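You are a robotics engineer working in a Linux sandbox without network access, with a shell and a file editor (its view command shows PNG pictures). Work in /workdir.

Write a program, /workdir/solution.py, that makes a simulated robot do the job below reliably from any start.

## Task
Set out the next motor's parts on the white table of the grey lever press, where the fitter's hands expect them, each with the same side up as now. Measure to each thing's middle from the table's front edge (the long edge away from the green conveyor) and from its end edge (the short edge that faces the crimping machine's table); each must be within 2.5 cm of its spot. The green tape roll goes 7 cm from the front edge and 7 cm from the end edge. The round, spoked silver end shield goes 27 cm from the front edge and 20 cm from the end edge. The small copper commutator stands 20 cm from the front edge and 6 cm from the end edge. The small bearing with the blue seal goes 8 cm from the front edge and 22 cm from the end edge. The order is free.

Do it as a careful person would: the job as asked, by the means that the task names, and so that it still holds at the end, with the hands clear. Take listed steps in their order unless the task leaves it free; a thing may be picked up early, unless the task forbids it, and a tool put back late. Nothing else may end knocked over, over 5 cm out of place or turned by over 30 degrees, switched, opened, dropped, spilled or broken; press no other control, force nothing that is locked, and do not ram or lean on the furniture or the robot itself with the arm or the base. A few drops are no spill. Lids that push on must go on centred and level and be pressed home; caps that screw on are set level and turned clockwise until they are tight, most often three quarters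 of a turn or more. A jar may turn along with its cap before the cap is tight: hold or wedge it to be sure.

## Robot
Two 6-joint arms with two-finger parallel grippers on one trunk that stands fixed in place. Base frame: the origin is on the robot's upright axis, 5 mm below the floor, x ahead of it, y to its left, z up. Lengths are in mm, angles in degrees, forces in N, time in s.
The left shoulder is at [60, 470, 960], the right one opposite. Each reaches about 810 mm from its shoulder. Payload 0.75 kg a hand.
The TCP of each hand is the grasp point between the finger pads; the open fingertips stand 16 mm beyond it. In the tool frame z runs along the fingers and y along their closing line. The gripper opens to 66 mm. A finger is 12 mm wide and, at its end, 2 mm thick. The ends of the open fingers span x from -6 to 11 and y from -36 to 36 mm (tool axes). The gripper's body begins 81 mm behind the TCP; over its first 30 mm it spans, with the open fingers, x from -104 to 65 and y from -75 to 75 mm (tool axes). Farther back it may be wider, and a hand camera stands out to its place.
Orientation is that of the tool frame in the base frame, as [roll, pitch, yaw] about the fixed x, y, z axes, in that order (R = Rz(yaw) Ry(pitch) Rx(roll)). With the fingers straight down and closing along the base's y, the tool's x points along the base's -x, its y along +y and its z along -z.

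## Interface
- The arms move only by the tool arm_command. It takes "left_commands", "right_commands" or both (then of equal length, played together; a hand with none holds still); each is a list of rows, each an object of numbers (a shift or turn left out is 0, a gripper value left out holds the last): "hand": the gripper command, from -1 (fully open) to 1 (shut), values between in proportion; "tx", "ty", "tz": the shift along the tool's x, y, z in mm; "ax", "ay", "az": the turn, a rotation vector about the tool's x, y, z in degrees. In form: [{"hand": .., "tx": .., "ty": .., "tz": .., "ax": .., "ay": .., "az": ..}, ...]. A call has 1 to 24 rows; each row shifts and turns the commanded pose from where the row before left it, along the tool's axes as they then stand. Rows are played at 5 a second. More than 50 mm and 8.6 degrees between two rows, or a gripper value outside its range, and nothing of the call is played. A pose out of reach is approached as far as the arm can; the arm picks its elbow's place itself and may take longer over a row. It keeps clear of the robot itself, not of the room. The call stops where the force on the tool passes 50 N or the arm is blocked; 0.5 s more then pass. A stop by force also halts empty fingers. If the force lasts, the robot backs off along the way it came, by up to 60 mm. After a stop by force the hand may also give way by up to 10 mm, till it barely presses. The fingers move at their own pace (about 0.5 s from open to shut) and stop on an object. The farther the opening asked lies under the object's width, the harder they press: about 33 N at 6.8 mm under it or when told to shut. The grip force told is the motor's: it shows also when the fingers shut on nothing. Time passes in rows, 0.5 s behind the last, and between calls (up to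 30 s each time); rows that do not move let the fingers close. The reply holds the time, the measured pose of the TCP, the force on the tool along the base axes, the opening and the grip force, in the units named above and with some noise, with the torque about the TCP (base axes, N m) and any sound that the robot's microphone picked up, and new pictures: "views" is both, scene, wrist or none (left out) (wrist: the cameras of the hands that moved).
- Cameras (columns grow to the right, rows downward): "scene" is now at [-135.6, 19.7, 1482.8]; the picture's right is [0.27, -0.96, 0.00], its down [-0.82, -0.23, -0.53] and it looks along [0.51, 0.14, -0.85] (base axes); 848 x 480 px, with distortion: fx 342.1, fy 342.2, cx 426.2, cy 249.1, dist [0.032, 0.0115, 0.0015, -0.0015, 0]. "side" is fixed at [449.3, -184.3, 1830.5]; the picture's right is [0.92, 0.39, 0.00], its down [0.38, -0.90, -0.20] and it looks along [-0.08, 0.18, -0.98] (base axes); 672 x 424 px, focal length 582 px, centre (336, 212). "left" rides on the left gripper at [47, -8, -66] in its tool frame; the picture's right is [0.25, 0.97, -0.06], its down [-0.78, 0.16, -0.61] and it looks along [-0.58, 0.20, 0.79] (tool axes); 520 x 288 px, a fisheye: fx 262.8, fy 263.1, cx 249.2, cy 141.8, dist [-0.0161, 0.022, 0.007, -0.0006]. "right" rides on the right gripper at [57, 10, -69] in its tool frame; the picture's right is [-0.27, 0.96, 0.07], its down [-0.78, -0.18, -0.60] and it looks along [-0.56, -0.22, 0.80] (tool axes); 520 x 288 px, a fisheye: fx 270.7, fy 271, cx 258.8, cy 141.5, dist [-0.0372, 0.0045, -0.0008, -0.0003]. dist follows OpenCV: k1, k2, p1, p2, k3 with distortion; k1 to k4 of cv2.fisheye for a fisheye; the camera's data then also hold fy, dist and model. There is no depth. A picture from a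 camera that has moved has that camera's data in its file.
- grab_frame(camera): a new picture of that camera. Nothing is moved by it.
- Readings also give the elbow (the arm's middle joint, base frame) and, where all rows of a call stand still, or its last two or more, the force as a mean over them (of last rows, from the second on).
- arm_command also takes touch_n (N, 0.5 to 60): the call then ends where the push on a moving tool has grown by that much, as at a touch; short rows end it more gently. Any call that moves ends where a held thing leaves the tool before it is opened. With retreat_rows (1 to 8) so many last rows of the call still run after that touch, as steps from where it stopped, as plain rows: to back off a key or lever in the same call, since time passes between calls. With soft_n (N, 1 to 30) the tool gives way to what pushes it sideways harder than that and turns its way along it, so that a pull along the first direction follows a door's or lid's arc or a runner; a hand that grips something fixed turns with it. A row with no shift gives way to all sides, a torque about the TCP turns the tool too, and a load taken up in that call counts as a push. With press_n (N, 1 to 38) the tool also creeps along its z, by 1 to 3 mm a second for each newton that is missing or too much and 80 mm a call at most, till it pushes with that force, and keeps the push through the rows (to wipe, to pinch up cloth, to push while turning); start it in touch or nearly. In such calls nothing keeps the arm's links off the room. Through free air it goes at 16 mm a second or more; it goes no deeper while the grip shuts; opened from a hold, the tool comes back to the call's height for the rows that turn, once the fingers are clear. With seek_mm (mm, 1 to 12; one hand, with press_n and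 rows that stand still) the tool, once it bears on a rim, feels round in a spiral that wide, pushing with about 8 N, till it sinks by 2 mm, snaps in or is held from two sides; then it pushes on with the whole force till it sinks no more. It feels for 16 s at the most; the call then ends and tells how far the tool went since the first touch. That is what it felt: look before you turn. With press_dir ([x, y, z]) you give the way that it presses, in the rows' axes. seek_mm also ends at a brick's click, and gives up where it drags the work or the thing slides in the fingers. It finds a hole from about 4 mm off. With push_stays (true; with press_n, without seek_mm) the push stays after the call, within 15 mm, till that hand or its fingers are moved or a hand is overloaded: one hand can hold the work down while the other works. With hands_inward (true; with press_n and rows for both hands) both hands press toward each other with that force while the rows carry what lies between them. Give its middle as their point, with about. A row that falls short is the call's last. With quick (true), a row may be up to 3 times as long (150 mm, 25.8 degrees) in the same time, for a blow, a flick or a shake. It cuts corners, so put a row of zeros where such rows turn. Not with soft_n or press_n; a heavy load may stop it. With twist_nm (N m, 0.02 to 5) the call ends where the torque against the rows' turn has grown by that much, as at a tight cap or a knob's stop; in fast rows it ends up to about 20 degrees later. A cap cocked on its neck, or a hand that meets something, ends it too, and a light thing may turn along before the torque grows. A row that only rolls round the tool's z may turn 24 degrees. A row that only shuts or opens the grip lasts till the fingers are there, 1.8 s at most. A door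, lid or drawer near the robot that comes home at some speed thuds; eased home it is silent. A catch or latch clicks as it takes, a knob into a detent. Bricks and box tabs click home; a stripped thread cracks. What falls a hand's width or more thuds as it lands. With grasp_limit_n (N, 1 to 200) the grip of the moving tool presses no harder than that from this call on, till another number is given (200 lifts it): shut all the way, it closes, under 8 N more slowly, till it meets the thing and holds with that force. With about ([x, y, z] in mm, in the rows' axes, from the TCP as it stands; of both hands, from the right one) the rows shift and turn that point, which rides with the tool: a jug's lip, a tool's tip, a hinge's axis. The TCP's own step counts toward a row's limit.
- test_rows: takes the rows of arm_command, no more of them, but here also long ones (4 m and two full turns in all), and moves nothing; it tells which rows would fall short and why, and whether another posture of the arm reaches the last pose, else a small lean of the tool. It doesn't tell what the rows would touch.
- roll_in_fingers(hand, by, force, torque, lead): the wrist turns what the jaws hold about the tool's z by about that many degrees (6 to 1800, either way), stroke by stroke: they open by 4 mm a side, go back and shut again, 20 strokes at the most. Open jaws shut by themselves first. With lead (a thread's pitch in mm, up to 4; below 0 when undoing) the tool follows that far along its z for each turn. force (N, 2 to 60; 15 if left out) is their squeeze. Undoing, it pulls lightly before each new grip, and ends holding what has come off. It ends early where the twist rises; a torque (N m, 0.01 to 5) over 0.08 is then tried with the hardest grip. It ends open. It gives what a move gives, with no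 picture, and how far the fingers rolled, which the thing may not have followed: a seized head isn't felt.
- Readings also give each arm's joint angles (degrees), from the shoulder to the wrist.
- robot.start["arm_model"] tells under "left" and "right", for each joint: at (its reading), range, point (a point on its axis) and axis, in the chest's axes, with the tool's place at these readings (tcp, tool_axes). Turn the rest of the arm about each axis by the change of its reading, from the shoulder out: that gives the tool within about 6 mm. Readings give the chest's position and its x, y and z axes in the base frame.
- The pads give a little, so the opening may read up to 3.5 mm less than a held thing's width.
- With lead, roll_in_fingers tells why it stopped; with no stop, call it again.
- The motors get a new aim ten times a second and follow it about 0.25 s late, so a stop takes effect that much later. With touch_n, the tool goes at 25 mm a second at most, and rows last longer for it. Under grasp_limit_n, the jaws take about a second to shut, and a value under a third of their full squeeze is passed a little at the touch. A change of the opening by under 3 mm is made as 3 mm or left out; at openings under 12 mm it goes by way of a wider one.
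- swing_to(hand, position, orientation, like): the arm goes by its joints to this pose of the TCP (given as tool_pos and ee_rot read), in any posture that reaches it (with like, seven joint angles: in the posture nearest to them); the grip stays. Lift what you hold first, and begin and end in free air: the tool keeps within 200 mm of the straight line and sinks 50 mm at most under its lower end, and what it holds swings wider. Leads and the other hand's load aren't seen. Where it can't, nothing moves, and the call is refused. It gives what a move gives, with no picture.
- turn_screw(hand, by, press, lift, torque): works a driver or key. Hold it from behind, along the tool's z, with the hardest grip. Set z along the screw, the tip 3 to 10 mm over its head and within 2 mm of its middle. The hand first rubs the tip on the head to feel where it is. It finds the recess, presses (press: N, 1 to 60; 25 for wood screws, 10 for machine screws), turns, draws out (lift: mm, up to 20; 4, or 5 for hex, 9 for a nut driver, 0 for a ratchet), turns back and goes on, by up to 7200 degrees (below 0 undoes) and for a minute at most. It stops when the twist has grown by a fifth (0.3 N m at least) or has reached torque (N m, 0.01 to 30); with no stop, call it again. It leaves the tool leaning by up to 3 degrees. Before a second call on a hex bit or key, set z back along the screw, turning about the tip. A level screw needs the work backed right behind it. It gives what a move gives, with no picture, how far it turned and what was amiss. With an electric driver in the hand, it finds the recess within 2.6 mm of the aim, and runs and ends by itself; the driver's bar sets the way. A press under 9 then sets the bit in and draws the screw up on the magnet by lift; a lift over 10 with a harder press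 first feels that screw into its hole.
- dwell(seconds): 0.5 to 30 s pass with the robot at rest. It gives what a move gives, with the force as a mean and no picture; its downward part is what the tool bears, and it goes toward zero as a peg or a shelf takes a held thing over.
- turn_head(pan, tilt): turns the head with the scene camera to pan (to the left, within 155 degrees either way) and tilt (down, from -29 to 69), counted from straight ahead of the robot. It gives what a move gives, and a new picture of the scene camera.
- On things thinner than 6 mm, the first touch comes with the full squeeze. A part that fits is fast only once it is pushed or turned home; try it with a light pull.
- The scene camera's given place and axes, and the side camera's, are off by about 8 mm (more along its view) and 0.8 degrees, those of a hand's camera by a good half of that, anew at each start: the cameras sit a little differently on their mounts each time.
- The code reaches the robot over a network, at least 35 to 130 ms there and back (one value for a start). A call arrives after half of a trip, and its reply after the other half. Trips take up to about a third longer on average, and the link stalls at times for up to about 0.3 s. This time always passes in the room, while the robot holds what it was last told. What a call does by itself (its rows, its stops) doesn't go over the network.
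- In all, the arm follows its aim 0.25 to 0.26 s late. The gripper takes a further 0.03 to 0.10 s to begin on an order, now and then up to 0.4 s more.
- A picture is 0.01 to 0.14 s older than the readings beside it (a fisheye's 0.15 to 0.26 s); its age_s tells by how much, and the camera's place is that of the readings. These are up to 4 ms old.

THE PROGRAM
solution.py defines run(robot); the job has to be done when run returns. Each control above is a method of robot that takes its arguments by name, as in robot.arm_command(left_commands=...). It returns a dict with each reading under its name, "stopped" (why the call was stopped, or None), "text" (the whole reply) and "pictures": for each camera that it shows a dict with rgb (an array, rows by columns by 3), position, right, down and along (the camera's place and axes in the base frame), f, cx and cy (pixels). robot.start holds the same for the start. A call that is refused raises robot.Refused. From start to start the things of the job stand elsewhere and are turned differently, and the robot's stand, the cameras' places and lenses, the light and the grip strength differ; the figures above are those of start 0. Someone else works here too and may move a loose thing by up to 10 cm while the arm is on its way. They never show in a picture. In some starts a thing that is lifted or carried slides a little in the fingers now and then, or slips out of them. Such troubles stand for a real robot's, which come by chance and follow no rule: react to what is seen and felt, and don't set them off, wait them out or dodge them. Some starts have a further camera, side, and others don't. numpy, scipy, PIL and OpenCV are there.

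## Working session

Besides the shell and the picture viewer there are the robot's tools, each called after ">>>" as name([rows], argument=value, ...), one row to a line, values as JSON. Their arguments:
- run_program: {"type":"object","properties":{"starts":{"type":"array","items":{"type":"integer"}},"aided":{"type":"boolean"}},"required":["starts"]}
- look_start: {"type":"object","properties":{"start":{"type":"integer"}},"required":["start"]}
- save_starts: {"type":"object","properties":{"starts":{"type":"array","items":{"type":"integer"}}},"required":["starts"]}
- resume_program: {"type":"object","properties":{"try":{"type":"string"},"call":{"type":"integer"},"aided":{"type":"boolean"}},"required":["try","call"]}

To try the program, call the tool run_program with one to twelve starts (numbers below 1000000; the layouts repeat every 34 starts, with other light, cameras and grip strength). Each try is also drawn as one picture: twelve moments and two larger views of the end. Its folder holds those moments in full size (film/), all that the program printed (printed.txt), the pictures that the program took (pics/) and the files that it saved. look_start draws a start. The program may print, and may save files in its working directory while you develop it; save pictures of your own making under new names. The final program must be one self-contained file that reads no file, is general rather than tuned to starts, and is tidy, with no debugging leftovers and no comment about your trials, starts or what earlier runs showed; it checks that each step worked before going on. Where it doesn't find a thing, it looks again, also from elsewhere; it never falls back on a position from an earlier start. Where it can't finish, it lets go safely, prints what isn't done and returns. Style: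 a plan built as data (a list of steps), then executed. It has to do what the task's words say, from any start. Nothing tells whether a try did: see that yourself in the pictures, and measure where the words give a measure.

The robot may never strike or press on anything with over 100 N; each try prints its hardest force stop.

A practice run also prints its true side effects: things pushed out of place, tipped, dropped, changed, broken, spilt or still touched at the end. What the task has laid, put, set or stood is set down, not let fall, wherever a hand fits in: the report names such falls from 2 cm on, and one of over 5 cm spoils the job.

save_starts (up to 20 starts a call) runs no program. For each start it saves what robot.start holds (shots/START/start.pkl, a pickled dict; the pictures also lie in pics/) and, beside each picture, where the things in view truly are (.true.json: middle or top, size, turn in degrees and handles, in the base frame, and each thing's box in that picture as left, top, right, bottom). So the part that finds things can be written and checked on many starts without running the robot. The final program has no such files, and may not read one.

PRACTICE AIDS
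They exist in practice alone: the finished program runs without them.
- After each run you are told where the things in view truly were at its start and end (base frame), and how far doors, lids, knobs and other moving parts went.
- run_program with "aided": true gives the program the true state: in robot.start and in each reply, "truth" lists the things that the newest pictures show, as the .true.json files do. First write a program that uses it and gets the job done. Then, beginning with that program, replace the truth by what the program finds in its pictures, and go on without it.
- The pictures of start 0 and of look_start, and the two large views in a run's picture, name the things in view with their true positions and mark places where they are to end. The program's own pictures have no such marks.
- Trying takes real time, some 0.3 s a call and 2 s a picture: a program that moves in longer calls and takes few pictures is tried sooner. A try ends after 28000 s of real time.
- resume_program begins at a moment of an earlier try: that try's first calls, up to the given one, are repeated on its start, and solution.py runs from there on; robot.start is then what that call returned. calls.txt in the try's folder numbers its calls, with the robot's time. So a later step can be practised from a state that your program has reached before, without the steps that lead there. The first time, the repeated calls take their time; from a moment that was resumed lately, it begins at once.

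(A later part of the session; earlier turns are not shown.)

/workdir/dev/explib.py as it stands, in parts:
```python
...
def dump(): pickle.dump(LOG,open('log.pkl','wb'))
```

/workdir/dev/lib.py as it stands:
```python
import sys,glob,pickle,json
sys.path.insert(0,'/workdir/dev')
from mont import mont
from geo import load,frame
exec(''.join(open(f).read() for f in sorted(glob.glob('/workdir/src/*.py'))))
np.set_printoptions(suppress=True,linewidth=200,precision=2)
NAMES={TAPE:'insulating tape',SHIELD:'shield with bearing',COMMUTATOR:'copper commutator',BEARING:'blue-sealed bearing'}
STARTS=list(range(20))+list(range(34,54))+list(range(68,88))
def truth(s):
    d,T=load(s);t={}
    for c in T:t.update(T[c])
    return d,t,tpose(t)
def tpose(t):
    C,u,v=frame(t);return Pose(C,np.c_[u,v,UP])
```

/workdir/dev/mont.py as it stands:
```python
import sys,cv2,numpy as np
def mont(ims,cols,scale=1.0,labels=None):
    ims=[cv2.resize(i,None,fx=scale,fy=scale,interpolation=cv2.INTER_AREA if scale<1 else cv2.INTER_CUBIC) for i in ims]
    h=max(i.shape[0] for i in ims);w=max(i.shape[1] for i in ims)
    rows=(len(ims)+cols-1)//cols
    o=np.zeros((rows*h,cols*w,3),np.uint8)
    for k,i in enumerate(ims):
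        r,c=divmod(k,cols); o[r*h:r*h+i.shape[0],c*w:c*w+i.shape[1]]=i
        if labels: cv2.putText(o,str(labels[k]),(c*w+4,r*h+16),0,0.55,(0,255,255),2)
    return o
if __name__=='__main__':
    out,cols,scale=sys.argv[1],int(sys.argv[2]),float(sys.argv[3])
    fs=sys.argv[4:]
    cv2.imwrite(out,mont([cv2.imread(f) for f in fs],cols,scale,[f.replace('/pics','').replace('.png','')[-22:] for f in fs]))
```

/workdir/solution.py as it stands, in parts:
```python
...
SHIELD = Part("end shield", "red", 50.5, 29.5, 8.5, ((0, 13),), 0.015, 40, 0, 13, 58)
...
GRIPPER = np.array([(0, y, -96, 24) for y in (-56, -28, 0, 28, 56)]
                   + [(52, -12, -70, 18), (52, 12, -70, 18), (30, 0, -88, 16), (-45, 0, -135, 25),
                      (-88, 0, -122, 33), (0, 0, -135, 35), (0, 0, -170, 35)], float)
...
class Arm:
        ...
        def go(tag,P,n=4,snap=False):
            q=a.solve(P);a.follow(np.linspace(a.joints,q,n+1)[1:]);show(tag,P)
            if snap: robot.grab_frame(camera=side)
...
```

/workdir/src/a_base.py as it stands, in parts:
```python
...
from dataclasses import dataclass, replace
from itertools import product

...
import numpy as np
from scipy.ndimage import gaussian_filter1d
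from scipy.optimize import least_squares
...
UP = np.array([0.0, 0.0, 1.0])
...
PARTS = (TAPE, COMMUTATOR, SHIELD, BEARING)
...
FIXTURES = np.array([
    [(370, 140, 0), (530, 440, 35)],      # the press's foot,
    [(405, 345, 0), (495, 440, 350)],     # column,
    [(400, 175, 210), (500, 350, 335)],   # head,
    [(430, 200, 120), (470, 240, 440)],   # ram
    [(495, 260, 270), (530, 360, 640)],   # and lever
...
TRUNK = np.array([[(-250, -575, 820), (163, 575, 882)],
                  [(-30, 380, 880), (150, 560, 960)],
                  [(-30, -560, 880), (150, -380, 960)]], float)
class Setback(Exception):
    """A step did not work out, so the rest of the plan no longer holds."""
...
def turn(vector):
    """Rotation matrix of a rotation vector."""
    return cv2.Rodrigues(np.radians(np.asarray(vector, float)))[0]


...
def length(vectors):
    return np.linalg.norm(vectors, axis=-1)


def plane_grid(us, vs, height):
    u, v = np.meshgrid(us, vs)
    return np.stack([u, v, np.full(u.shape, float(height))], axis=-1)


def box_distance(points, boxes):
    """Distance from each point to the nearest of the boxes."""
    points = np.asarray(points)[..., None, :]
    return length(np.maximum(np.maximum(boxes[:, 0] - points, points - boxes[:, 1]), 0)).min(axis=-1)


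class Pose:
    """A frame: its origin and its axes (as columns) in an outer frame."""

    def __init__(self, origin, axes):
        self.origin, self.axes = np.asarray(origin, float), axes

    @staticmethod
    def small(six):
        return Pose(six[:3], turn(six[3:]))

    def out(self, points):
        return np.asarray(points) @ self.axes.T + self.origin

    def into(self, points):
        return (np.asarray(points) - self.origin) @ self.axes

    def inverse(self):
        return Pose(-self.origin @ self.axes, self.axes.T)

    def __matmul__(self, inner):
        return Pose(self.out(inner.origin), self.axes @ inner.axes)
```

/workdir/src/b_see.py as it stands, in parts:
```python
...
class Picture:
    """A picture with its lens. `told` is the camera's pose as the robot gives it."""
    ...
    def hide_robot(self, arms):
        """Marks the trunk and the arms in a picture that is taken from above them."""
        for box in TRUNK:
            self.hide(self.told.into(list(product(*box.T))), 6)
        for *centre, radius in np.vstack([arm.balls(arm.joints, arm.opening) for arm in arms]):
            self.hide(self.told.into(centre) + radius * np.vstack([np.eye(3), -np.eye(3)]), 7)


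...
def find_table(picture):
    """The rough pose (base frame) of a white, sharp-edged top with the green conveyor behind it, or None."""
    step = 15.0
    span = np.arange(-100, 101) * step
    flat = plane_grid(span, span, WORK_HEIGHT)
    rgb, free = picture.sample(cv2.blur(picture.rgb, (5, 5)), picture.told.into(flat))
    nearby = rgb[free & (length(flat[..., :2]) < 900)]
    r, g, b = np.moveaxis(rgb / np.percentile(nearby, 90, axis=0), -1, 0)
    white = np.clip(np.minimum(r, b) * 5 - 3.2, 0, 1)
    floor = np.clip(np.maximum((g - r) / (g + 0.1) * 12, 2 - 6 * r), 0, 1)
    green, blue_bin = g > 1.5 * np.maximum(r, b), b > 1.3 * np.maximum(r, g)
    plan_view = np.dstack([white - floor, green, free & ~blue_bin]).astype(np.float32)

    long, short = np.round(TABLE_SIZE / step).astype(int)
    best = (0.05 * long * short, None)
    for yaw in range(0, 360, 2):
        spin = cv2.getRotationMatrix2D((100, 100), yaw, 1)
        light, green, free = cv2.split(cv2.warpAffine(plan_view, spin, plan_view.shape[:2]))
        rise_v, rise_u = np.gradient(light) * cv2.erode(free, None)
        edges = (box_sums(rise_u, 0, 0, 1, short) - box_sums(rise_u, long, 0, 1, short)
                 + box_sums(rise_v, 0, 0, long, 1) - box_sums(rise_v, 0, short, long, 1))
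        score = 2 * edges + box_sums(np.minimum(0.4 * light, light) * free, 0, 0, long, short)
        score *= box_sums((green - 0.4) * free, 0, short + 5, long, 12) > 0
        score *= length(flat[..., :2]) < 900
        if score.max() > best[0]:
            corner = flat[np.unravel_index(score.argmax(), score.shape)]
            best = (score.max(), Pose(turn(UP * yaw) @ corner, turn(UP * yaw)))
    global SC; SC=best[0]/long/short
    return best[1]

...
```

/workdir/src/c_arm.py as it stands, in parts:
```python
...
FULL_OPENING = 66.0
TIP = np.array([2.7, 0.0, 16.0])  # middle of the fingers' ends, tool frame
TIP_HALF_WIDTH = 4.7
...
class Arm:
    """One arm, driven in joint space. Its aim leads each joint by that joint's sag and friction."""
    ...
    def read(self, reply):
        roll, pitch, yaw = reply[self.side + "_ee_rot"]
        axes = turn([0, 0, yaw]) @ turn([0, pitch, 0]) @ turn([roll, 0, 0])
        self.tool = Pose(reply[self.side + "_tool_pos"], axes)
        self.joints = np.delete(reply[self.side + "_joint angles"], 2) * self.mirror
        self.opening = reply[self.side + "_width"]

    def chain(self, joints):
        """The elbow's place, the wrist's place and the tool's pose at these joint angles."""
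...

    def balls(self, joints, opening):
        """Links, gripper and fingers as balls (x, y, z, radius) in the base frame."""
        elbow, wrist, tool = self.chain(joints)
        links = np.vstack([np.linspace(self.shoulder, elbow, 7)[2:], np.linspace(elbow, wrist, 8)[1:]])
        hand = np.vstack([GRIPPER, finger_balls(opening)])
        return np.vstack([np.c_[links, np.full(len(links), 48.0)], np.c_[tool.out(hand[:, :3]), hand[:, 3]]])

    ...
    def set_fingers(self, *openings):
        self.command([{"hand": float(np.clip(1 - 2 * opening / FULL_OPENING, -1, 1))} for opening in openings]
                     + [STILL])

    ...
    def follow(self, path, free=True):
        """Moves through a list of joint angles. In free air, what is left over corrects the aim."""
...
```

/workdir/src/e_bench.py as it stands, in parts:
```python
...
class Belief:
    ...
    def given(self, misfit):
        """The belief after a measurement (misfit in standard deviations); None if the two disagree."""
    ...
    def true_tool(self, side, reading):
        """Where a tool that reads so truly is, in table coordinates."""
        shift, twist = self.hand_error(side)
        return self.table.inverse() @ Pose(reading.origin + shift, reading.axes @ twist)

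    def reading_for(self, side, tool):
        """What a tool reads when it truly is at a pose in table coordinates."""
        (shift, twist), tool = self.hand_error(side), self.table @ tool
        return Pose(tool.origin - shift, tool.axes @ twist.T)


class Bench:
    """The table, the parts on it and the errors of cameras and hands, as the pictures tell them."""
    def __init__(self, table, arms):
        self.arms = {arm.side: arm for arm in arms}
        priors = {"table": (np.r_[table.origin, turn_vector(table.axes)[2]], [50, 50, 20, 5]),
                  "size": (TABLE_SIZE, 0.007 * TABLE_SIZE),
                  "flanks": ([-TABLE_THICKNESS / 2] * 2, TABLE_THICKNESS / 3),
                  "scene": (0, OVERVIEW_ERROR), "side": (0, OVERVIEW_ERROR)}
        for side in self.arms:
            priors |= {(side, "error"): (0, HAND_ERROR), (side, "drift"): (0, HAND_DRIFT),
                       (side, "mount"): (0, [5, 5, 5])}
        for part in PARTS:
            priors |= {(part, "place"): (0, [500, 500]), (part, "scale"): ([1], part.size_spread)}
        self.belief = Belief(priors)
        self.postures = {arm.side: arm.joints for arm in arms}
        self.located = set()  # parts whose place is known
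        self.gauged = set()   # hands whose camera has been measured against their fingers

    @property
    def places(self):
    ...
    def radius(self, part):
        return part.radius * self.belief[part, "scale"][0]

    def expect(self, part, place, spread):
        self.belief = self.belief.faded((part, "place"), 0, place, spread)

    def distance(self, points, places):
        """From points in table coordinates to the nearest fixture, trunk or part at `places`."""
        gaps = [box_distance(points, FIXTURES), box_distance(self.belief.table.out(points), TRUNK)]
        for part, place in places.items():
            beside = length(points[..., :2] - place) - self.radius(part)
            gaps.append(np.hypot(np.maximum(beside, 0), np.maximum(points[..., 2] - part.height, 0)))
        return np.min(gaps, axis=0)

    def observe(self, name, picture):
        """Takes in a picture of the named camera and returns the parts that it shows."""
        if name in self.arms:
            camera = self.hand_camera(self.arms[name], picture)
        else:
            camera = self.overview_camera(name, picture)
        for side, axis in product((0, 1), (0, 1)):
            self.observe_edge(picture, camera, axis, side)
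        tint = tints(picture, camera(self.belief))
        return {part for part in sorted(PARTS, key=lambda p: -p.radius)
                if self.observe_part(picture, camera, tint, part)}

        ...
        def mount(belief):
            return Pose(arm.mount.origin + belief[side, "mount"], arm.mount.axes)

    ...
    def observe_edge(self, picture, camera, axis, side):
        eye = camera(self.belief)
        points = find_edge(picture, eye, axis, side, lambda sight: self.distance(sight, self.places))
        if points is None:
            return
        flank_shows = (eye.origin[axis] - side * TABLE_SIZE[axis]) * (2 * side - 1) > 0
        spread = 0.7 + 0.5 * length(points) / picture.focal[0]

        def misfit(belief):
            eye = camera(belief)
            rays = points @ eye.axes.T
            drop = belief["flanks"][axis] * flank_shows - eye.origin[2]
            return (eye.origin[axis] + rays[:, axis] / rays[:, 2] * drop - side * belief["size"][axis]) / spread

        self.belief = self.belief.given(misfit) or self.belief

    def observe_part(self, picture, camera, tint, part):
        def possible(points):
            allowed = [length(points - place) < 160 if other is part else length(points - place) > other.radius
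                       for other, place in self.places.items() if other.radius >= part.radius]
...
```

View /workdir/dev/m1.png

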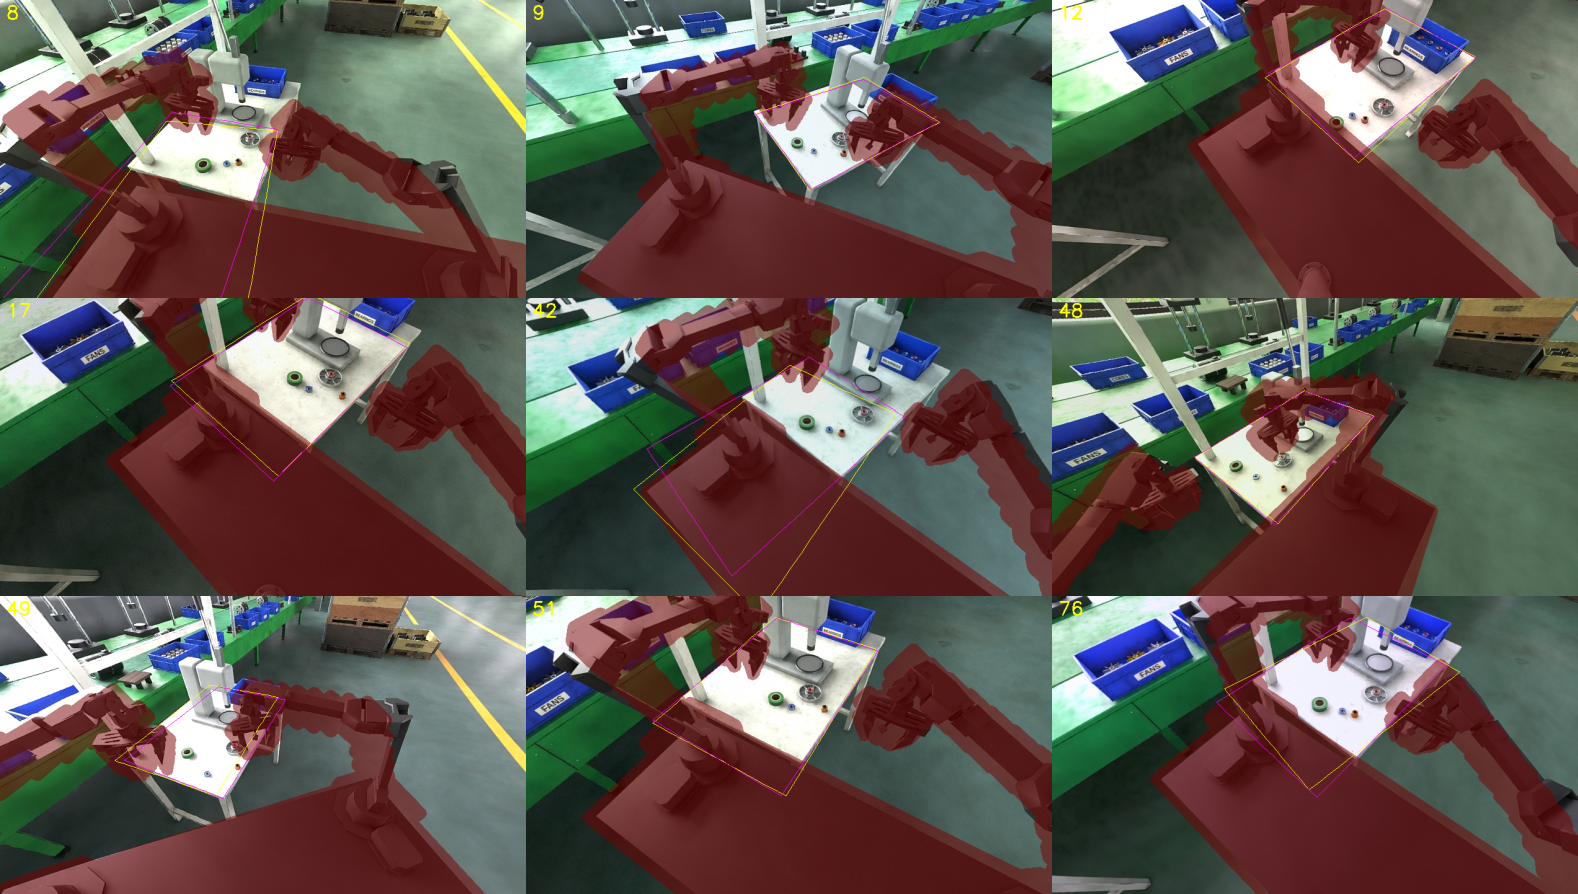

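```bash
cd /workdir; python3 - <<'EOF'
s=open('src/b_see.py').read()
a=s.index('    nearby = rgb[');b=s.index('    long, short = np.round')
s=s[:a]+'''    pale = rgb.min(axis=-1)
    light = np.interp(pale / np.percentile(pale[free & (length(flat[..., :2]) < 900)], 92),
                      [0.3, 0.5, 0.6, 0.85], [-1, 0, 0, 1])
    green = rgb[..., 1] > 1.5 * rgb[..., ::2].max(axis=-1)
    blue_bin = rgb[..., 2] > 1.3 * rgb[..., :2].max(axis=-1)
    under_robot = (flat[..., 0] < TRUNK[0, 1, 0]) & (abs(flat[..., 1]) < TRUNK[0, 1, 1])
    plan_view = np.dstack([light, green, free & ~blue_bin, under_robot]).astype(np.float32)

'''+s[b:]
s=s.replace("light, green, free = cv2.split","light, green, free, taken = cv2.split")
s=s.replace("np.minimum(0.4 * light, light) * free, 0","np.minimum(0.6 * light, light) * free - taken, 0")
open('src/b_see.py','w').write(s)
s=open('src/e_bench.py').read()
s=s.replace("spread = 0.7 + 0.5 * length(points) / picture.focal[0]","spread = 1 + 0.4 * (length(points) / picture.focal[0]) ** 2")
open('src/e_bench.py','w').write(s)
EOF
python3 dev/t7.py
cat > src/f_plan.py <<'EOF'
# ---------------------------------------------------------------- ways to move

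HOVER = 95.0      # lift of the hand for the first look at a part
CARRY_LIFT = 16.0  # of a carried part over whatever is beneath it
TILTS = (0, 8, 15, 20, 25, 30, 34, 37, 40)
TWISTS = (15, 25, 40, 60, 90, 120, 150, 180, 210, 240, 270, 300, 320, 335, 345)  # from the arm's own bearing


def tool_axes(heading, tilt):
    """Fingers down and closing level, leant toward `heading` so that the camera is on top."""
    return turn(UP * heading) @ turn([0, -tilt, 0]) @ np.diag([1.0, -1.0, -1.0])


@dataclass(frozen=True)
class Hold:
    """How a hand holds a part that stands at `place`; `side` picks the wall of a ring."""
    part: Part
    place: np.ndarray
    heading: float
    tilt: float
    side: int

    def pose(self, lift):
        axes, (low, high) = tool_axes(self.heading, self.tilt), self.part.grip_band
        low += TIP_HALF_WIDTH * axes[2, 0]
        pinch = np.r_[self.place, (low + high) / 2 + lift] + self.side * self.part.grip_offset * axes[:, 1]
        tips = pinch + axes[:, 2] / axes[2, 2] * (low - high) / 2
        return Pose(tips - axes @ TIP, axes)


class Reach:
    """One arm at the bench: the poses and ways open to it, in table coordinates."""

    def __init__(self, arm, bench):
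        self.arm, self.bench = arm, bench

    @property
    def tool(self):
        return self.bench.belief.true_tool(self.arm.side, self.arm.tool)

    def from_shoulder(self, place):
        return place - self.bench.belief.table.into(self.arm.shoulder)[:2]

    def bearing(self, place):
        x, y, _ = self.bench.belief.table.out(np.r_[place, 0]) - self.arm.shoulder
        return np.degrees(np.arctan2(y, x)) - self.bench.belief["table"][3]

    def solve(self, tool, short=25):
        return self.arm.solve(self.bench.belief.reading_for(self.arm.side, tool), short)

    def clearance(self, joints, opening, places):
        """The least gap between the arm and the fixtures, the trunk or the parts at `places`."""
        balls, reading = self.arm.balls(joints, opening), self.arm.chain(joints)[2]
        centres = self.bench.belief.true_tool(self.arm.side, reading).out(reading.into(balls[:, :3]))
        return np.min(self.bench.distance(centres, places) - balls[:, 3])

    def effort(self, joints):
        """Grows with a long roll of the wrist, a twisted forearm and a stretched elbow."""
        stretch = max(35 + self.arm.crook - joints[2], 0)
        return 0.04 * abs(joints[5] - self.arm.joints[5]) + 0.1 * abs(joints[3]) + 0.5 * stretch

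    def view_of(self, place, distance):
        """Joint angles at which the hand's camera looks at a place on the table; None if there are none."""
        options = []
        for tilt, twist in product((0, 15, 30), TWISTS):
            axes = tool_axes(self.bearing(place) + twist, tilt)
            joints = self.solve(Pose(np.r_[place, 0] - axes @ self.arm.mount.out([0, 0, distance]), axes), 60)
            if joints is not None and (gap := self.clearance(joints, FULL_OPENING, self.bench.places)) > 20:
                options.append((self.effort(joints) - 0.6 * tilt - min(gap, 60), joints))
        return cheapest(options)

    def hold_cost(self, hold, others):
        down, up = self.solve(hold.pose(0), short=0), self.solve(hold.pose(HOVER))
        if down is None or up is None:
            return np.inf
        gap = min(self.clearance(down, hold.part.opening, others), self.clearance(up, FULL_OPENING, others) - 8)
        return self.effort(down) + 400 / gap if gap > 2 else np.inf

    def holds(self, part, target, places):
        """The best holds for taking a part up and for setting it down the same way up; else None."""
        others, options = without(places, part), []
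        for tilt, side in product(TILTS, (-1, 1) if part.grip_offset else (0,)):
            ends = []
            for place in (places[part], target):
                holds = [Hold(part, place, self.bearing(place) + twist, tilt, side) for twist in TWISTS]
                ends.append([(self.hold_cost(hold, others), hold) for hold in holds])
            options += [(first + second + 0.05 * abs(take.heading - put.heading) + abs(tilt - part.best_tilt),
                         (take, put)) for (first, take), (second, put) in product(*ends)]
        return cheapest(options)

    def way_to(self, goal):
        """A clear way to some joint angles: straight, or else with the arm drawn in on the way."""
        arm, start, places = self.arm, self.arm.joints, self.bench.places
        routes = [[start, goal]]
        for waist in (start[0], goal[0], 0, -45, 45):
            routes.append([start, arm.drawn_in(start[0], start[5]), arm.drawn_in(waist, start[5]),
                           arm.drawn_in(waist, goal[5]), arm.drawn_in(goal[0], goal[5]), goal])
        options = []
        for route in routes:
            way = subdivided(route, 5)
            lowest = min(self.bench.belief.true_tool(arm.side, arm.chain(joints)[2]).out(TIP)[2] for joints in way)
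            gap = min(lowest - 20, *(self.clearance(joints, FULL_OPENING, places) for joints in way))
            if gap > 30:
                return route[1:]
            options.append((-gap if gap > 3 else np.inf, route[1:]))
        return cheapest(options)

    def carry_way(self, take, put):
        """Joint angles that carry a part low over the table, round the others where there is room."""
        others, options = without(self.bench.places, take.part), []
        span = put.place - take.place
        aside = np.array([-span[1], span[0]]) / (length(span) + 1e-6)
        shares = np.linspace(0, 1, int(max(length(span) / 14, abs(put.heading - take.heading) / 6)) + 4)
        for bow in (0, -30, 30, -60, 60, -100, 100):
            track = take.place + np.outer(shares, span) + np.outer(bow * np.sin(np.pi * shares), aside)
            lifts = CARRY_LIFT + self.bench.heights_under(track, self.bench.radius(take.part), others)
            way = [self.solve(replace(take, place=place, heading=heading).pose(lift), short=12) for place, lift, heading
                   in zip(track, lifts, take.heading + shares * (put.heading - take.heading))]
            if any(joints is None for joints in way) or abs(np.diff(way, axis=0)).max() > 60:
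                continue
            gap = min(self.clearance(joints, take.part.grip_width, others) for joints in way)
            if gap > 2 and lifts.max() < HOVER and track.min() > min(25, take.place.min() - 1):
                options.append((0.1 * abs(bow) + lifts.max() + 200 / gap, way))
        return cheapest(options)


# ---------------------------------------------------------------- the order of moves

NEAR_ENOUGH = 14.0
SPARE_SPOTS = plane_grid(np.arange(50, 340, 20), np.arange(50, 440, 20), 0)[..., :2].reshape(-1, 2)


@dataclass(frozen=True)
class Move:
    hand: Reach
    part: Part
    target: np.ndarray


def room_at(part, spot, places):
    """The gap that a part would have to the others, the fixtures and the table's edges."""
    gaps = [length(spot - place) - other.radius for other, place in without(places, part).items()]
    return min(box_distance(np.r_[spot, 0], FIXTURES), min(spot) + 10, *gaps) - part.radius


def move_cost(move, source, places):
    """A rough price of a move, from how far the arm stretches and how tight the target is."""
    stretch = max(length(move.hand.from_shoulder(place)) for place in (source, move.target))
    stretch -= move.hand.arm.links[:2].sum()
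    room = room_at(move.part, move.target, places)
    return 1 + (max(stretch, 0) / 90) ** 4 + 15 / room if stretch < 130 and room > 14 else np.inf


def routes_home(hands, part, places):
    """Lists of moves that would bring a part to its spot, by one hand or by both in turn, best first."""
    options = []
    for hand, shortfall in product(hands, (0, 10)):
        outward = hand.from_shoulder(part.spot)
        last = Move(hand, part, part.spot - shortfall * outward / length(outward))
        if move_cost(last, last.target, places) == np.inf:
            continue
        options.append((shortfall + move_cost(last, places[part], places), [last]))
        relays = [Move(helper, part, spot) for helper in hands if helper is not hand for spot in SPARE_SPOTS]
        relays = [(shortfall + move_cost(first, places[part], places) + move_cost(last, first.target, places),
                   [first, last]) for first in relays]
        options += sorted(relays, key=lambda option: option[0])[:5]
    return by_cost(options)


def routes_aside(hands, waiting, places):
    """Single moves to a spare spot after which another waiting part has a way home."""
    moves = [Move(*choice) for choice in product(hands, waiting, SPARE_SPOTS[::2])]
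    for move in by_cost([(move_cost(move, places[move.part], places), move) for move in moves]):
        after = places | {move.part: move.target}
        if any(workable(route, after) for part in waiting if part is not move.part
               for route in routes_home(hands, part, after)[:1]):
            yield [move]


def workable(route, places):
    for move in route:
        if move.hand.holds(move.part, move.target, places) is None:
            return False
        places = places | {move.part: move.target}
    return True


def order_moves(hands, places):
    """The moves that bring the parts to their spots, as far as a way is found."""
    moves = []
    while waiting := [part for part in places if length(places[part] - part.spot) > NEAR_ENOUGH]:
        routes = chain((route for part in waiting for route in routes_home(hands, part, places)),
                       routes_aside(hands, waiting, places))
        route = next((route for route in routes if workable(route, places)), None)
        if route is None:
            break
        moves += route
        places = places | {route[-1].part: route[-1].target}
    return moves


EOF
cat > src/g_job.py <<'EOF'
# ---------------------------------------------------------------- the job

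ROUNDS = 12
TOLERANCE = 25.0
HEAD_TILT = 50.0
GAUGE_SPOTS = ((190, 200), (140, 300), (240, 130), (130, 140), (230, 330))
EDGE_SPOTS = ((90, 90), (70, 180), (180, 70), (40, 40))
SEARCH_SPOTS = ((110, 110), (280, 110), (110, 280), (280, 280), (170, 430), (420, 70))


class Step:
    """One entry of a plan: an action of the job and what it acts on."""

    def __init__(self, action, *arguments):
        self.action, self.arguments = action, arguments


def require(value, complaint):
    if value is None or value is False:
        raise Setback(complaint)
    return value


class Job:
    """The actions of which a plan is made. Each checks its result and raises Setback if it is amiss."""

    def __init__(self, robot):
        self.robot = robot
        self.arms = [Arm(robot, side) for side in ("left", "right")]
        self.bench, self.hands = None, []
        self.holding = {}  # hand -> the part that its fingers were shut on

    def look(self, camera):
        picture = Picture(self.robot.grab_frame(camera=camera)["pictures"][camera])
        return self.bench.observe(camera, picture)

    def head_picture(self, pan, tilt):
        return Picture(self.robot.turn_head(pan=float(pan), tilt=float(tilt))["pictures"]["scene"])

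    def look_at(self, hand, place, distance):
        joints = hand.view_of(np.array(place), distance)
        way = None if joints is None else hand.way_to(joints)
        if way is None:
            return set()
        hand.arm.follow(way)
        return self.look(hand.arm.side)

    def travel(self, hand, joints):
        hand.arm.follow(require(hand.way_to(require(joints, "a pose is out of reach")), "no way is clear"))

    def glide(self, hand, goal, pace, free=True):
        """Moves the tool straight up or down to a pose, by `pace` a row."""
        rise = hand.tool.origin[2] - goal.origin[2]
        lifts = np.linspace(rise, 0, int(abs(rise) / pace) + 2)[1:]
        hand.arm.follow([require(hand.solve(goal.raised(lift)), "a pose is out of reach") for lift in lifts], free)

    def locate_table(self):
        """Draws the arms in and turns the head until the table shows."""
        for arm in self.arms:
            arm.follow([arm.drawn_in(arm.joints[0], arm.joints[5])])
        first_pan = self.robot.start["head pan, tilt"][0]
        for pan, tilt in ((first_pan, HEAD_TILT), (0, 40), (50, HEAD_TILT), (-50, HEAD_TILT)):
            picture = self.head_picture(pan, tilt)
            picture.hide_robot(self.arms)
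            table = find_table(picture)
            if table is not None:
                self.bench = Bench(table, self.arms)
                self.hands = [Reach(arm, self.bench) for arm in self.arms]
                return
        raise Setback("the table is not in sight")

    def park(self, hand):
        arm = hand.arm
        rests = [arm.drawn_in(waist, arm.joints[5]) for waist in (0, -15, 15, -30, 30)]
        rest = cheapest([(abs(joints[0]) - 2 * min(hand.clearance(joints, FULL_OPENING, {}), 50), joints)
                         for joints in rests])
        if abs(rest - arm.joints).max() > 3:
            self.travel(hand, rest)

    def survey(self):
        """Parks the arms and finds every part: from above, and failing that with the hands' cameras."""
        for hand in self.hands:
            self.park(hand)
        x, y, _ = self.bench.belief.table.out([300, 250, 0])
        pan, seen, last_places = np.degrees(np.arctan2(y, x)), set(), self.bench.places
        for aside, tilt in ((0, HEAD_TILT), (20, 65)):
            seen |= self.bench.observe("scene", self.head_picture(pan + aside, tilt))
            if "side" in self.robot.start["pictures"] and len(seen) < len(PARTS):
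                seen |= self.look("side")
            self.bench.located &= seen
            if len(seen) == len(PARTS):
                return
        for place in [place for part, place in last_places.items() if part not in seen] + list(SEARCH_SPOTS):
            if len(self.bench.located) < len(PARTS):
                hand = min(self.hands, key=lambda hand: length(hand.from_shoulder(place)))
                self.look_at(hand, place, 300)
                self.park(hand)

    def gauge(self, hand):
        """Measures a hand's camera against its fingers, then the hand against the table's two edges."""
        side = hand.arm.side
        for place in GAUGE_SPOTS:
            if side not in self.bench.gauged:
                self.look_at(hand, place, 210)
        for place in EDGE_SPOTS:
            self.look_at(hand, place, 290)
            if len(self.bench.close_edges) == 2:
                return

    def approach(self, move):
        """Comes down over a part with a look from high up and one from close by; returns the holds."""
        hand, part = move.hand, move.part

        def choose_holds():
            return require(hand.holds(part, move.target, self.bench.places), f"there is no hold on the {part.name}")

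        def confirmed(hold, within):
            require(part in self.look(hand.arm.side), f"the {part.name} is not in sight")
            place = self.bench.places[part]
            require(bool(length(place - hold.place) < within), f"the {part.name} is not where it was")
            return replace(hold, place=place)

        take, put = choose_holds()
        self.travel(hand, hand.solve(take.pose(HOVER)))
        confirmed(take, 30)
        take, put = choose_holds()
        self.travel(hand, hand.solve(take.pose(HOVER - 10)))
        self.glide(hand, take.pose(part.height + 14 - part.grip_band[0]), 15)
        return confirmed(take, 10), put

    def transfer(self, move):
        hand, part, arm = move.hand, move.part, move.hand.arm
        take, put = self.approach(move)
        require(bool(room_at(part, move.target, self.bench.places) > 8), f"the {part.name}'s target is taken")
        way = require(hand.carry_way(take, put), f"there is no way to carry the {part.name}")
        arm.set_fingers(part.opening)
        self.glide(hand, take.pose(part.height + 5 - part.grip_band[0]), 5)
        self.glide(hand, take.pose(0), 5, free=False)
        miss = hand.tool.out(TIP) - take.pose(0).out(TIP)
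        DBG('take', arm.side, part.name, take.place, 'tilt', take.tilt, 'tw', round(take.heading - hand.bearing(take.place)), round(put.heading - hand.bearing(put.place)), 'miss', miss @ turn(UP * take.heading))
        require(bool(length(miss) < 8), f"the fingers did not get down round the {part.name}")
        self.holding[hand] = part
        self.bench.expect(part, take.place, 10)
        arm.set_fingers(*np.linspace(part.opening, part.grip_width - 4, 5)[1:], 0)
        DBG('  width', arm.opening)
        require(bool(abs(arm.opening - part.grip_width) < 12), f"the fingers did not shut on the {part.name}")
        self.glide(hand, take.pose(CARRY_LIFT), 6)
        arm.follow(way)
        DBG('  width', arm.opening)
        self.set_down(hand, put.pose(miss[2]))
        self.bench.expect(part, put.place, 10)
        self.glide(hand, put.pose(HOVER), 15)
        arm.set_fingers(FULL_OPENING)
        require(part in self.look(arm.side), f"the {part.name} is not in sight")
        DBG('  put off by', self.bench.places[part] - put.place)
        require(bool(length(self.bench.places[part] - put.place) < NEAR_ENOUGH), f"the {part.name} stands off its target")

    def set_down(self, hand, tool):
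        """Lowers a held part to where it should touch and on until the hand stops sinking, then lets go."""
        arm, part = hand.arm, self.holding[hand]
        self.glide(hand, tool, 4, free=False)
        for depth in range(3, 60, 3):
            height = hand.tool.origin[2]
            self.glide(hand, tool.raised(-depth), 100, free=False)
            DBG('   depth', depth, round(height - tool.origin[2], 1), hand.tool.origin - tool.origin)
            if height - hand.tool.origin[2] < 1:
                break
        arm.follow([arm.joints], free=False)
        arm.set_fingers(*np.linspace(arm.opening, part.opening, 4)[1:])
        del self.holding[hand]
        self.glide(hand, hand.tool.raised(30), 5)

    def let_go(self):
        """After a setback: sets down what a hand still holds and lifts the hands clear of the table."""
        for hand in self.hands:
            if hand in self.holding and hand.arm.opening > 4:
                self.set_down(hand, hand.tool)
            self.holding.pop(hand, None)
            height = hand.tool.out(TIP)[2]
            if height < HOVER - 10:
                self.glide(hand, hand.tool.raised(HOVER - height), 10)
            if hand.arm.opening < FULL_OPENING - 3:
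                hand.arm.set_fingers(FULL_OPENING)


def build_plan(job):
    """The steps that are still needed, from what is known now. Only one arm is out at a time."""
    plan = []
    for hand, moves in groupby(order_moves(job.hands, job.bench.places), key=lambda move: move.hand):
        if hand.arm.side not in job.bench.gauged and not any(hand in step.arguments for step in plan):
            plan.append(Step(job.gauge, hand))
        plan += [Step(job.transfer, move) for move in moves] + [Step(job.park, hand)]
    return plan


def run(robot):
    job = Job(robot)
    plan = [Step(job.locate_table)]
    for _ in range(ROUNDS):
        try:
            for step in plan + [Step(job.survey)]:
                step.action(*step.arguments)
            plan = build_plan(job)
        except (Setback, robot.Refused) as setback:
            print(f"Planning anew: {setback}")
            plan = [Step(job.let_go if job.bench else job.locate_table)]
        if not plan:
            break
    for part in PARTS:
        place = job.bench.places.get(part) if job.bench else None
        if place is None:
            print(f"Not done: the {part.name} was not found.")
        elif length(place - part.spot) > TOLERANCE:
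            print(f"Not done: the {part.name} is {length(place - part.spot):.0f} mm from its spot.")
        else:
            DBG(part.name, place - part.spot)
EOF
python3 - <<'EOF'
import os
os.chdir('/workdir')
s=open('src/a_base.py').read()
s=s.replace("from itertools import product","from itertools import chain, groupby, product")
s=s.replace('''class Pose:''','''def subdivided(corners, step):
    """Points along a chain of corners, no farther than `step` apart in any coordinate."""
    return np.vstack([np.linspace(a, b, int(abs(b - a).max() / step) + 2)[1:] for a, b in zip(corners, corners[1:])])


def by_cost(options):
    """Of (cost, choice) pairs, the choices of finite cost, cheapest first."""
    return [choice for cost, choice in sorted(options, key=lambda option: option[0]) if cost < np.inf]


def cheapest(options):
    return next(iter(by_cost(options)), None)


def without(places, part):
    return {other: place for other, place in places.items() if other is not part}


class Pose:''')
s=s.replace('''    def __matmul__(self, inner):''','''    def raised(self, lift):
        return Pose(self.origin + lift * UP, self.axes)

    def __matmul__(self, inner):''')
open('src/a_base.py','w').write(s+"\n")
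s=open('src/c_arm.py').read()
s=s.replace('''    def balls(self''','''    def drawn_in(self, waist, roll):
        """Joint angles that hold the hand upright, high and close to the shoulder."""
        joints = self.solve(Pose(self.shoulder + [185, 0, 90], np.diag([-1.0, 1.0, -1.0])), 0)
        return np.r_[waist, joints[1:5], roll]

    def balls(self''')
open('src/c_arm.py','w').write(s)
s=open('src/e_bench.py').read()
s=s.replace('''measured against their fingers
''','''measured against their fingers
        self.close_edges = set()  # of the two edges from which spots count, those that a hand has seen
''')
s=s.replace('''            self.observe_edge(picture, camera, axis, side)
''','''            if self.observe_edge(picture, camera, axis, side) and side == 0 and name in self.arms:
                self.close_edges.add(axis)
''')
s=s.replace('''        if points is None:
            return
''','''        if points is None:
            return False
''')
s=s.replace('''        self.belief = self.belief.given(misfit) or self.belief

    def observe_part''','''        belief = self.belief.given(misfit)
        self.belief = belief or self.belief
        return bool(belief)

    def observe_part''')
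s=s.replace('''    def observe(self, name''','''    def heights_under(self, track, radius, places):
        """How high things stand under or close to a disc of this radius, at each point of a track."""
        gaps = [(length(track - place) - self.radius(part), part.height) for part, place in places.items()]
        gaps += [(box_distance(track, box[None, :, :2]), box[1, 2]) for box in FIXTURES if box[0, 2] == 0]
        heights = [height * (gap < min(radius + 12, gap[0] - 1, gap[-1] - 1)) for gap, height in gaps]
        return maximum_filter1d(np.max(heights, axis=0), 5)

    def observe(self, name''')
open('src/e_bench.py','w').write(s)
s=open('src/a_base.py').read().replace("import gaussian_filter1d","import gaussian_filter1d, maximum_filter1d");open('src/a_base.py','w').write(s)
EOF
cat > dev/rec.py <<'EOF'


import pickle,time,traceback
_LOG=[];_TXT=[]
def DBG(*a): _TXT.append(f'[{len(_LOG)-1}] '+' '.join(str(x) for x in a))
_print=print
def print(*a): DBG(*a);_print(*[str(x)[:160] for x in a])
class Rec:
    def __init__(s,r):
        s.r=r;s.start=r.start;s.Refused=r.Refused;_LOG.append(('start',{},r.start))
    def __getattr__(s,n):
        def f(**kw):
            o=getattr(s.r,n)(**kw);_LOG.append((n,kw,o));return o
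        return f
_obs=Bench.observe
def _observe(self,name,pic):
    seen=_obs(self,name,pic);b=self.belief
    DBG('   see',name,' '.join(f'{p.name[0]}{b[p,"place"]}x{b[p,"scale"][0]:.3f}' for p in PARTS if p in seen),'T',b['table'],*(('err',b[name,'error']+b[name,'drift'],'m',b[name,'mount']) if name in self.arms else ()))
    return seen
Bench.observe=_observe
_om=order_moves
def order_moves(h,p):
    t=time.process_time();m=_om(h,p);DBG('PLAN',[(x.hand.arm.side[0],x.part.name[0],x.target.round().tolist()) for x in m],round(time.process_time()-t,1));return m
_run=run
def run(robot):
    np.set_printoptions(suppress=True,linewidth=200,precision=1)
    r=Rec(robot)
    try:_run(r)
    finally:
        DBG('cpu',round(time.process_time()));open('dbg.txt','w').write('\n'.join(_TXT)+'\n');pickle.dump(_LOG,open('log.pkl','wb'))
EOF
cat > dev/build.sh <<'EOF'
cd /workdir; cat src/*.py "$@" dev/rec.py > solution.py; python3 -m py_compile solution.py
EOF
cat > dev/t9.py <<'EOF'
exec(open('/workdir/dev/lib.py').read())
import time
class R: pass
for s in range(20):
    d,t,TP=truth(s);R.start=d;arms=[Arm(R,h) for h in('left','right')];b=Bench(TP,arms);hands=[Reach(a,b) for a in arms]
    for a in arms:a.joints=a.drawn_in(0,a.joints[5])
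    for k in (0,34,68):
        t2=truth(s+k)[1]
        for p in PARTS:
            if NAMES[p] in t2: b.expect(p,tpose(t2).into(t2[NAMES[p]]['centre'])[:2],1);b.located.add(p)
    t0=time.time();M=order_moves(hands,b.places);dt=time.time()-t0;o=[]
    for m in M:
        H=m.hand;a,c=H.holds(m.part,m.target,b.places);w0=H.way_to(H.solve(a.pose(HOVER)));w=H.carry_way(a,c)
        hh=max(b.belief.true_tool(H.arm.side,H.arm.chain(j)[2]).origin[2] for j in w)-a.pose(0).origin[2] if w else -1
        o.append(f"{H.arm.side[0]}:{m.part.name[0]}({m.target[0]:.0f},{m.target[1]:.0f}) t{a.tilt} w{a.heading-H.bearing(a.place):.0f}/{c.heading-H.bearing(c.place):.0f} h{hh:.0f} n{w0 and len(w0)}")
        b.expect(m.part,m.target,1);H.arm.joints=H.solve(c.pose(HOVER))
    print(s,f'{dt:.1f}',all(length(b.places[p]-p.spot)<11 for p in PARTS),' | '.join(o))
EOF
python3 dev/t9.py
```

```text
0 [-12.32   1.65   0.     0.38] [-9.07 11.61 -8.2   0.03] {'b': [7.0, 0.0], 'c': [10.0, -1.0], 't': [6.0, 1.0]}
14 [-16.87 -35.69   0.     0.24] [-17.31 -27.47   6.88  -0.3 ] {'e': [-3.0, 8.0], 'b': [-1.0, 9.0], 'c': [-2.0, 10.0], 't': [0.0, 8.0]}
17 [-33.25 -16.75   1.     0.27] [-33.22 -16.51   1.37  -0.15] {'e': [19.0, 14.0], 'b': [21.0, 13.0], 'c': [19.0, 16.0], 't': [22.0, 12.0]}
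48 [ 29.13 -20.76   0.     0.18] [ 19.7  -23.45   7.21  -0.83] {'e': [-1.0, 9.0], 'b': [-0.0, 10.0], 'c': [-1.0, 11.0], 't': [1.0, 8.0]}
49 [22.91 57.32  2.    0.29] [18.67 29.31 -7.75 -1.76] {'b': [7.0, 9.0], 'c': [13.0, 2.0], 't': [13.0, 27.0]}
82 [-16.87 -35.69   0.     0.26] [-17.24 -27.13   6.19   0.33] {'e': [-5.0, 15.0], 'b': [-1.0, 16.0], 'c': [-2.0, 20.0], 't': [-0.0, 14.0]}
83 [-22.4  -18.35  -2.     0.23] [-10.47 -24.   -10.65  -0.38] {'e': [3.0, 13.0], 'b': [4.0, 12.0], 'c': [5.0, 13.0], 't': [3.0, 12.0]}
85 [-55.7   -8.02  -1.     0.23] [-46.29   6.74  -5.67  -2.93] {'e': [19.0, 7.0], 'b': [20.0, 1.0], 'c': [24.0, 5.0], 't': [18.0, 2.0]}
[-55.7  -35.69  -3.     0.14] [-3.74  0.93  0.27  0.24] [15.33 15.13  1.17  0.05] [-4.62  4.42 -0.45 -0.32] [11.57 12.44  6.26  0.7 ] 209 [ 3.1  -0.18] [4.49 5.61] 0.642890973885854
0 4.7 False l:t(70,70) t30 w15/15 h16 n1 | r:c(170,110) t30 w15/15 h16 n1 | l:c(60,200) t40 w15/15 h16 n1 | l:b(150,150) t34 w15/15 h16 n1 | r:b(220,80) t40 w15/15 h16 n1
1 23.4 False l:c(60,200) t40 w15/15 h16 n1 | l:b(90,90) t34 w15/15 h16 n1 | r:b(220,80) t30 w15/15 h16 n1
2 2.6 False l:t(70,70) t20 w320/345 h16 n1 | l:c(60,200) t40 w345/345 h16 n1 | l:b(150,110) t40 w25/15 h16 n1 | r:b(220,80) t30 w15/15 h16 n1
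3 35.3 False r:c(60,200) t37 w40/15 h16 n1 | r:b(220,80) t15 w15/90 h16 n5
4 4.9 False l:t(70,70) t34 w345/345 h16 n1 | r:c(110,190) t40 w25/15 h16 n1 | l:c(60,200) t25 w345/345 h16 n1 | r:b(220,80) t25 w345/345 h16 n5
5 1.1 True r:t(70,70) t0 w90/180 h16 n1 | r:c(60,200) t15 w180/60 h16 n1 | r:e(200,270) t0 w90/90 h16 n1 | r:b(220,80) t8 w90/120 h16 n1
6 16.4 False l:t(70,70) t0 w240/270 h16 n1 | l:c(60,200) t34 w345/345 h16 n1
7 2.5 False l:t(70,70) t34 w345/345 h26 n1 | l:c(60,200) t37 w345/345 h16 n1 | l:b(170,90) t40 w320/345 h16 n1 | r:b(220,80) t40 w345/345 h16 n1
8 1.1 True l:t(70,70) t0 w180/210 h16 n1 | l:c(60,200) t15 w150/180 h16 n1 | l:e(200,270) t8 w335/320 h16 n1 | l:b(220,80) t8 w240/320 h16 n1
9 2.4 False l:t(70,70) t0 w240/270 h16 n1 | r:c(190,70) t37 w15/15 h16 n1 | l:c(60,200) t34 w345/335 h26 n1 | l:b(220,80) t40 w335/345 h16 n1
10 3.9 False l:t(70,70) t25 w335/345 h16 n1 | r:c(110,150) t37 w15/15 h16 n1 | l:c(60,200) t30 w345/345 h16 n1 | l:b(110,150) t34 w345/345 h16 n1 | r:b(220,80) t34 w15/15 h16 n1
11 20.9 False r:c(70,70) t34 w15/15 h16 n1 | l:c(60,200) t20 w345/345 h16 n1 | l:b(150,110) t40 w345/345 h16 n1 | r:b(220,80) t40 w15/15 h16 n1
12 1.0 True l:t(70,70) t8 w270/270 h16 n1 | l:c(60,200) t15 w180/180 h16 n1 | l:e(200,270) t0 w180/180 h16 n1 | l:b(220,80) t8 w210/210 h16 n1
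13 3.9 False l:t(70,70) t40 w15/15 h37 n1 | l:c(60,200) t34 w335/345 h16 n1 | r:b(220,80) t25 w345/335 h16 n1
14 1.0 True r:t(70,70) t15 w335/180 h26 n1 | r:c(60,200) t15 w60/90 h16 n1 | r:e(200,270) t0 w150/120 h16 n1 | r:b(220,80) t8 w90/90 h16 n1
15 2.4 True l:t(70,70) t34 w345/345 h26 n1 | l:c(60,200) t40 w345/335 h16 n1 | r:e(170,110) t40 w15/15 h16 n1 | l:e(190,269) t40 w345/345 h16 n1 | l:b(170,110) t40 w300/345 h16 n5 | r:b(220,80) t40 w15/15 h16 n1
16 4.4 False l:t(70,70) t34 w345/345 h16 n1 | r:c(60,200) t37 w25/15 h16 n1 | r:b(220,80) t30 w15/15 h16 n5
17 1.1 True l:t(70,70) t0 w180/210 h16 n1 | l:c(60,200) t15 w300/270 h16 n1 | l:e(200,270) t0 w335/320 h16 n1 | l:b(220,80) t8 w300/320 h16 n1
18 1.1 True l:t(70,70) t40 w345/320 h26 n1 | l:c(60,200) t25 w345/335 h16 n1 | r:e(250,130) t40 w345/345 h16 n1 | l:e(200,270) t37 w345/345 h16 n1 | l:b(220,80) t30 w320/345 h16 n5
19 4.5 False l:t(70,70) t34 w345/345 h16 n1 | r:c(90,190) t40 w25/15 h16 n1 | l:c(60,200) t25 w345/345 h16 n1 | r:b(220,80) t34 w345/320 h16 n5
```

```bash
cd /workdir; cat > dev/t10.py <<'EOF'
exec(open('/workdir/dev/lib.py').read())
class R: pass
for s in range(20):
    d,t,TP=truth(s);R.start=d;arms=[Arm(R,h) for h in('left','right')];b=Bench(TP,arms);hands=[Reach(a,b) for a in arms]
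    for k in (0,34,68):
        t2=truth(s+k)[1]
        for p in PARTS:
            if NAMES[p] in t2: b.expect(p,tpose(t2).into(t2[NAMES[p]]['centre'])[:2],1);b.located.add(p)
    print(s,' | '.join(f"{p.name[0]} {b.places[p].round().astype(int)} "+'/'.join(f'{length(h.from_shoulder(b.places[p])):.0f}' for h in hands)+' > '+'/'.join(f'{length(h.from_shoulder(p.spot)):.0f}' for h in hands) for p in PARTS))
H=hands[0]
for tilt in TILTS+(45,50):
    o=[]
    for tw in (0.1,15,25):
      for r in range(780,500,-1):
        pl=TP.into(H.arm.shoulder+[r,0,0])[:2];ho=Hold(SHIELD,pl,H.bearing(pl)+tw,tilt,0)
        if H.solve(ho.pose(0),0) is not None: o.append(r);break
    print(tilt,o,(ho.pose(0).out(GRIPPER[:,:3])[:,2]-GRIPPER[:,3]).min())
print(H.arm.limits)
EOF
python3 dev/t10.py
```

```text
0 t [126 313] 612/800 > 565/563 | c [170  87] 659/575 > 537/694 | e [294 154] 774/657 > 680/759 | b [116 193] 594/682 > 710/572
1 t [155 329] 672/822 > 564/578 | c [148 154] 637/648 > 553/707 | e [230 176] 721/668 > 702/761 | b [114 235] 611/733 > 712/571
2 t [ 43 350] 527/848 > 561/566 | c [157  91] 640/583 > 529/697 | e [230 185] 700/684 > 670/765 | b [112 227] 581/719 > 704/579
3 t [150 299] 672/707 > 594/497 | c [158  15] 692/424 > 573/625 | e [320  83] 839/498 > 717/675 | b [102 137] 617/554 > 740/485
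4 t [134 170] 618/618 > 563/537 | c [253  49] 746/489 > 546/664 | e [311 141] 796/586 > 693/711 | b [208 163] 693/604 > 710/521
5 t [ 66 336] 840/528 > 730/313 | c [268 105] 930/241 > 767/416 | e [222 206] 918/350 > 924/417 | b [113 208] 819/393 > 877/231
6 t [ 44 262] 511/810 > 522/617 | c [163  70] 614/601 > 514/746 | e [298 141] 747/671 > 665/797 | b [206 175] 656/702 > 670/607
7 t [150 258] 615/799 > 541/616 | c [152  45] 627/586 > 521/746 | e [301 101] 765/661 > 666/813 | b [ 98 139] 560/682 > 687/626
8 t [ 94 266] 293/940 > 344/744 | c [155 129] 387/825 > 272/868 | e [301 130] 522/885 > 398/973 | b [135 176] 351/863 > 466/804
9 t [ 80 246] 499/793 > 503/619 | c [237  75] 665/622 > 476/749 | e [289 155] 706/709 > 621/813 | b [124 163] 541/707 > 647/625
10 t [ 47 231] 546/713 > 578/551 | c [165  73] 670/543 > 557/680 | e [230 185] 727/656 > 702/740 | b [120 224] 618/697 > 724/551
11 t [170 285] 664/806 > 562/597 | c [204  65] 695/587 > 544/727 | e [311 113] 797/653 > 691/792 | b [147 152] 631/673 > 709/604
12 t [ 37 161] 207/835 > 291/752 | c [144  98] 331/798 > 209/877 | e [254  92] 430/833 > 334/980 | b [120 149] 284/841 > 405/809
13 t [114 326] 653/746 > 606/502 | c [ 98 130] 625/555 > 584/630 | e [295 135] 821/559 > 728/685 | b [168 161] 692/577 > 752/496
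14 t [ 88 354] 880/560 > 753/319 | c [137  70] 818/280 > 784/432 | e [258 199] 969/373 > 941/450 | b [106 224] 836/433 > 901/260
15 t [146 294] 616/820 > 555/597 | c [159  22] 654/549 > 526/727 | e [266  90] 742/633 > 668/800 | b [ 74 134] 546/660 > 699/614
16 t [ 84 310] 613/733 > 604/500 | c [151 119] 676/536 > 580/629 | e [285 145] 806/568 > 723/685 | b [122 176] 642/595 > 750/496
17 t [207 245] 381/984 > 315/773 | c [265  45] 493/830 > 244/896 | e [314 139] 505/936 > 373/1005 | b [206 167] 393/912 > 437/839
18 t [223 336] 646/841 > 453/628 | c [204 117] 585/629 > 451/751 | e [316 139] 698/637 > 603/780 | b [117 164] 501/697 > 602/589
19 t [122 271] 615/713 > 575/524 | c [170  59] 675/497 > 550/652 | e [294 127] 787/573 > 693/708 | b [183 168] 674/606 > 720/518
0 [599, 599] 75.0
8 [627, 625] 81.67840136361858
15 [651, 647] 86.045849496396
20 [667, 662] 76.26384934244786
25 [683, 676] 64.72530410135755
30 [697, 689] 52.51150572225255
34 [707, 698] 42.31659531411151
37 [714, 705] 34.45560839545027
40 [720, 710] 26.434398717376595
45 [730, 718] 12.769552621700491
50 [737, 724] -1.1751319714896766
[[-171.  171.]
 [-100.   66.]
 [   6.  174.]
 [-171.  171.]
 [  10.  122.]
 [-171.  171.]]
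```

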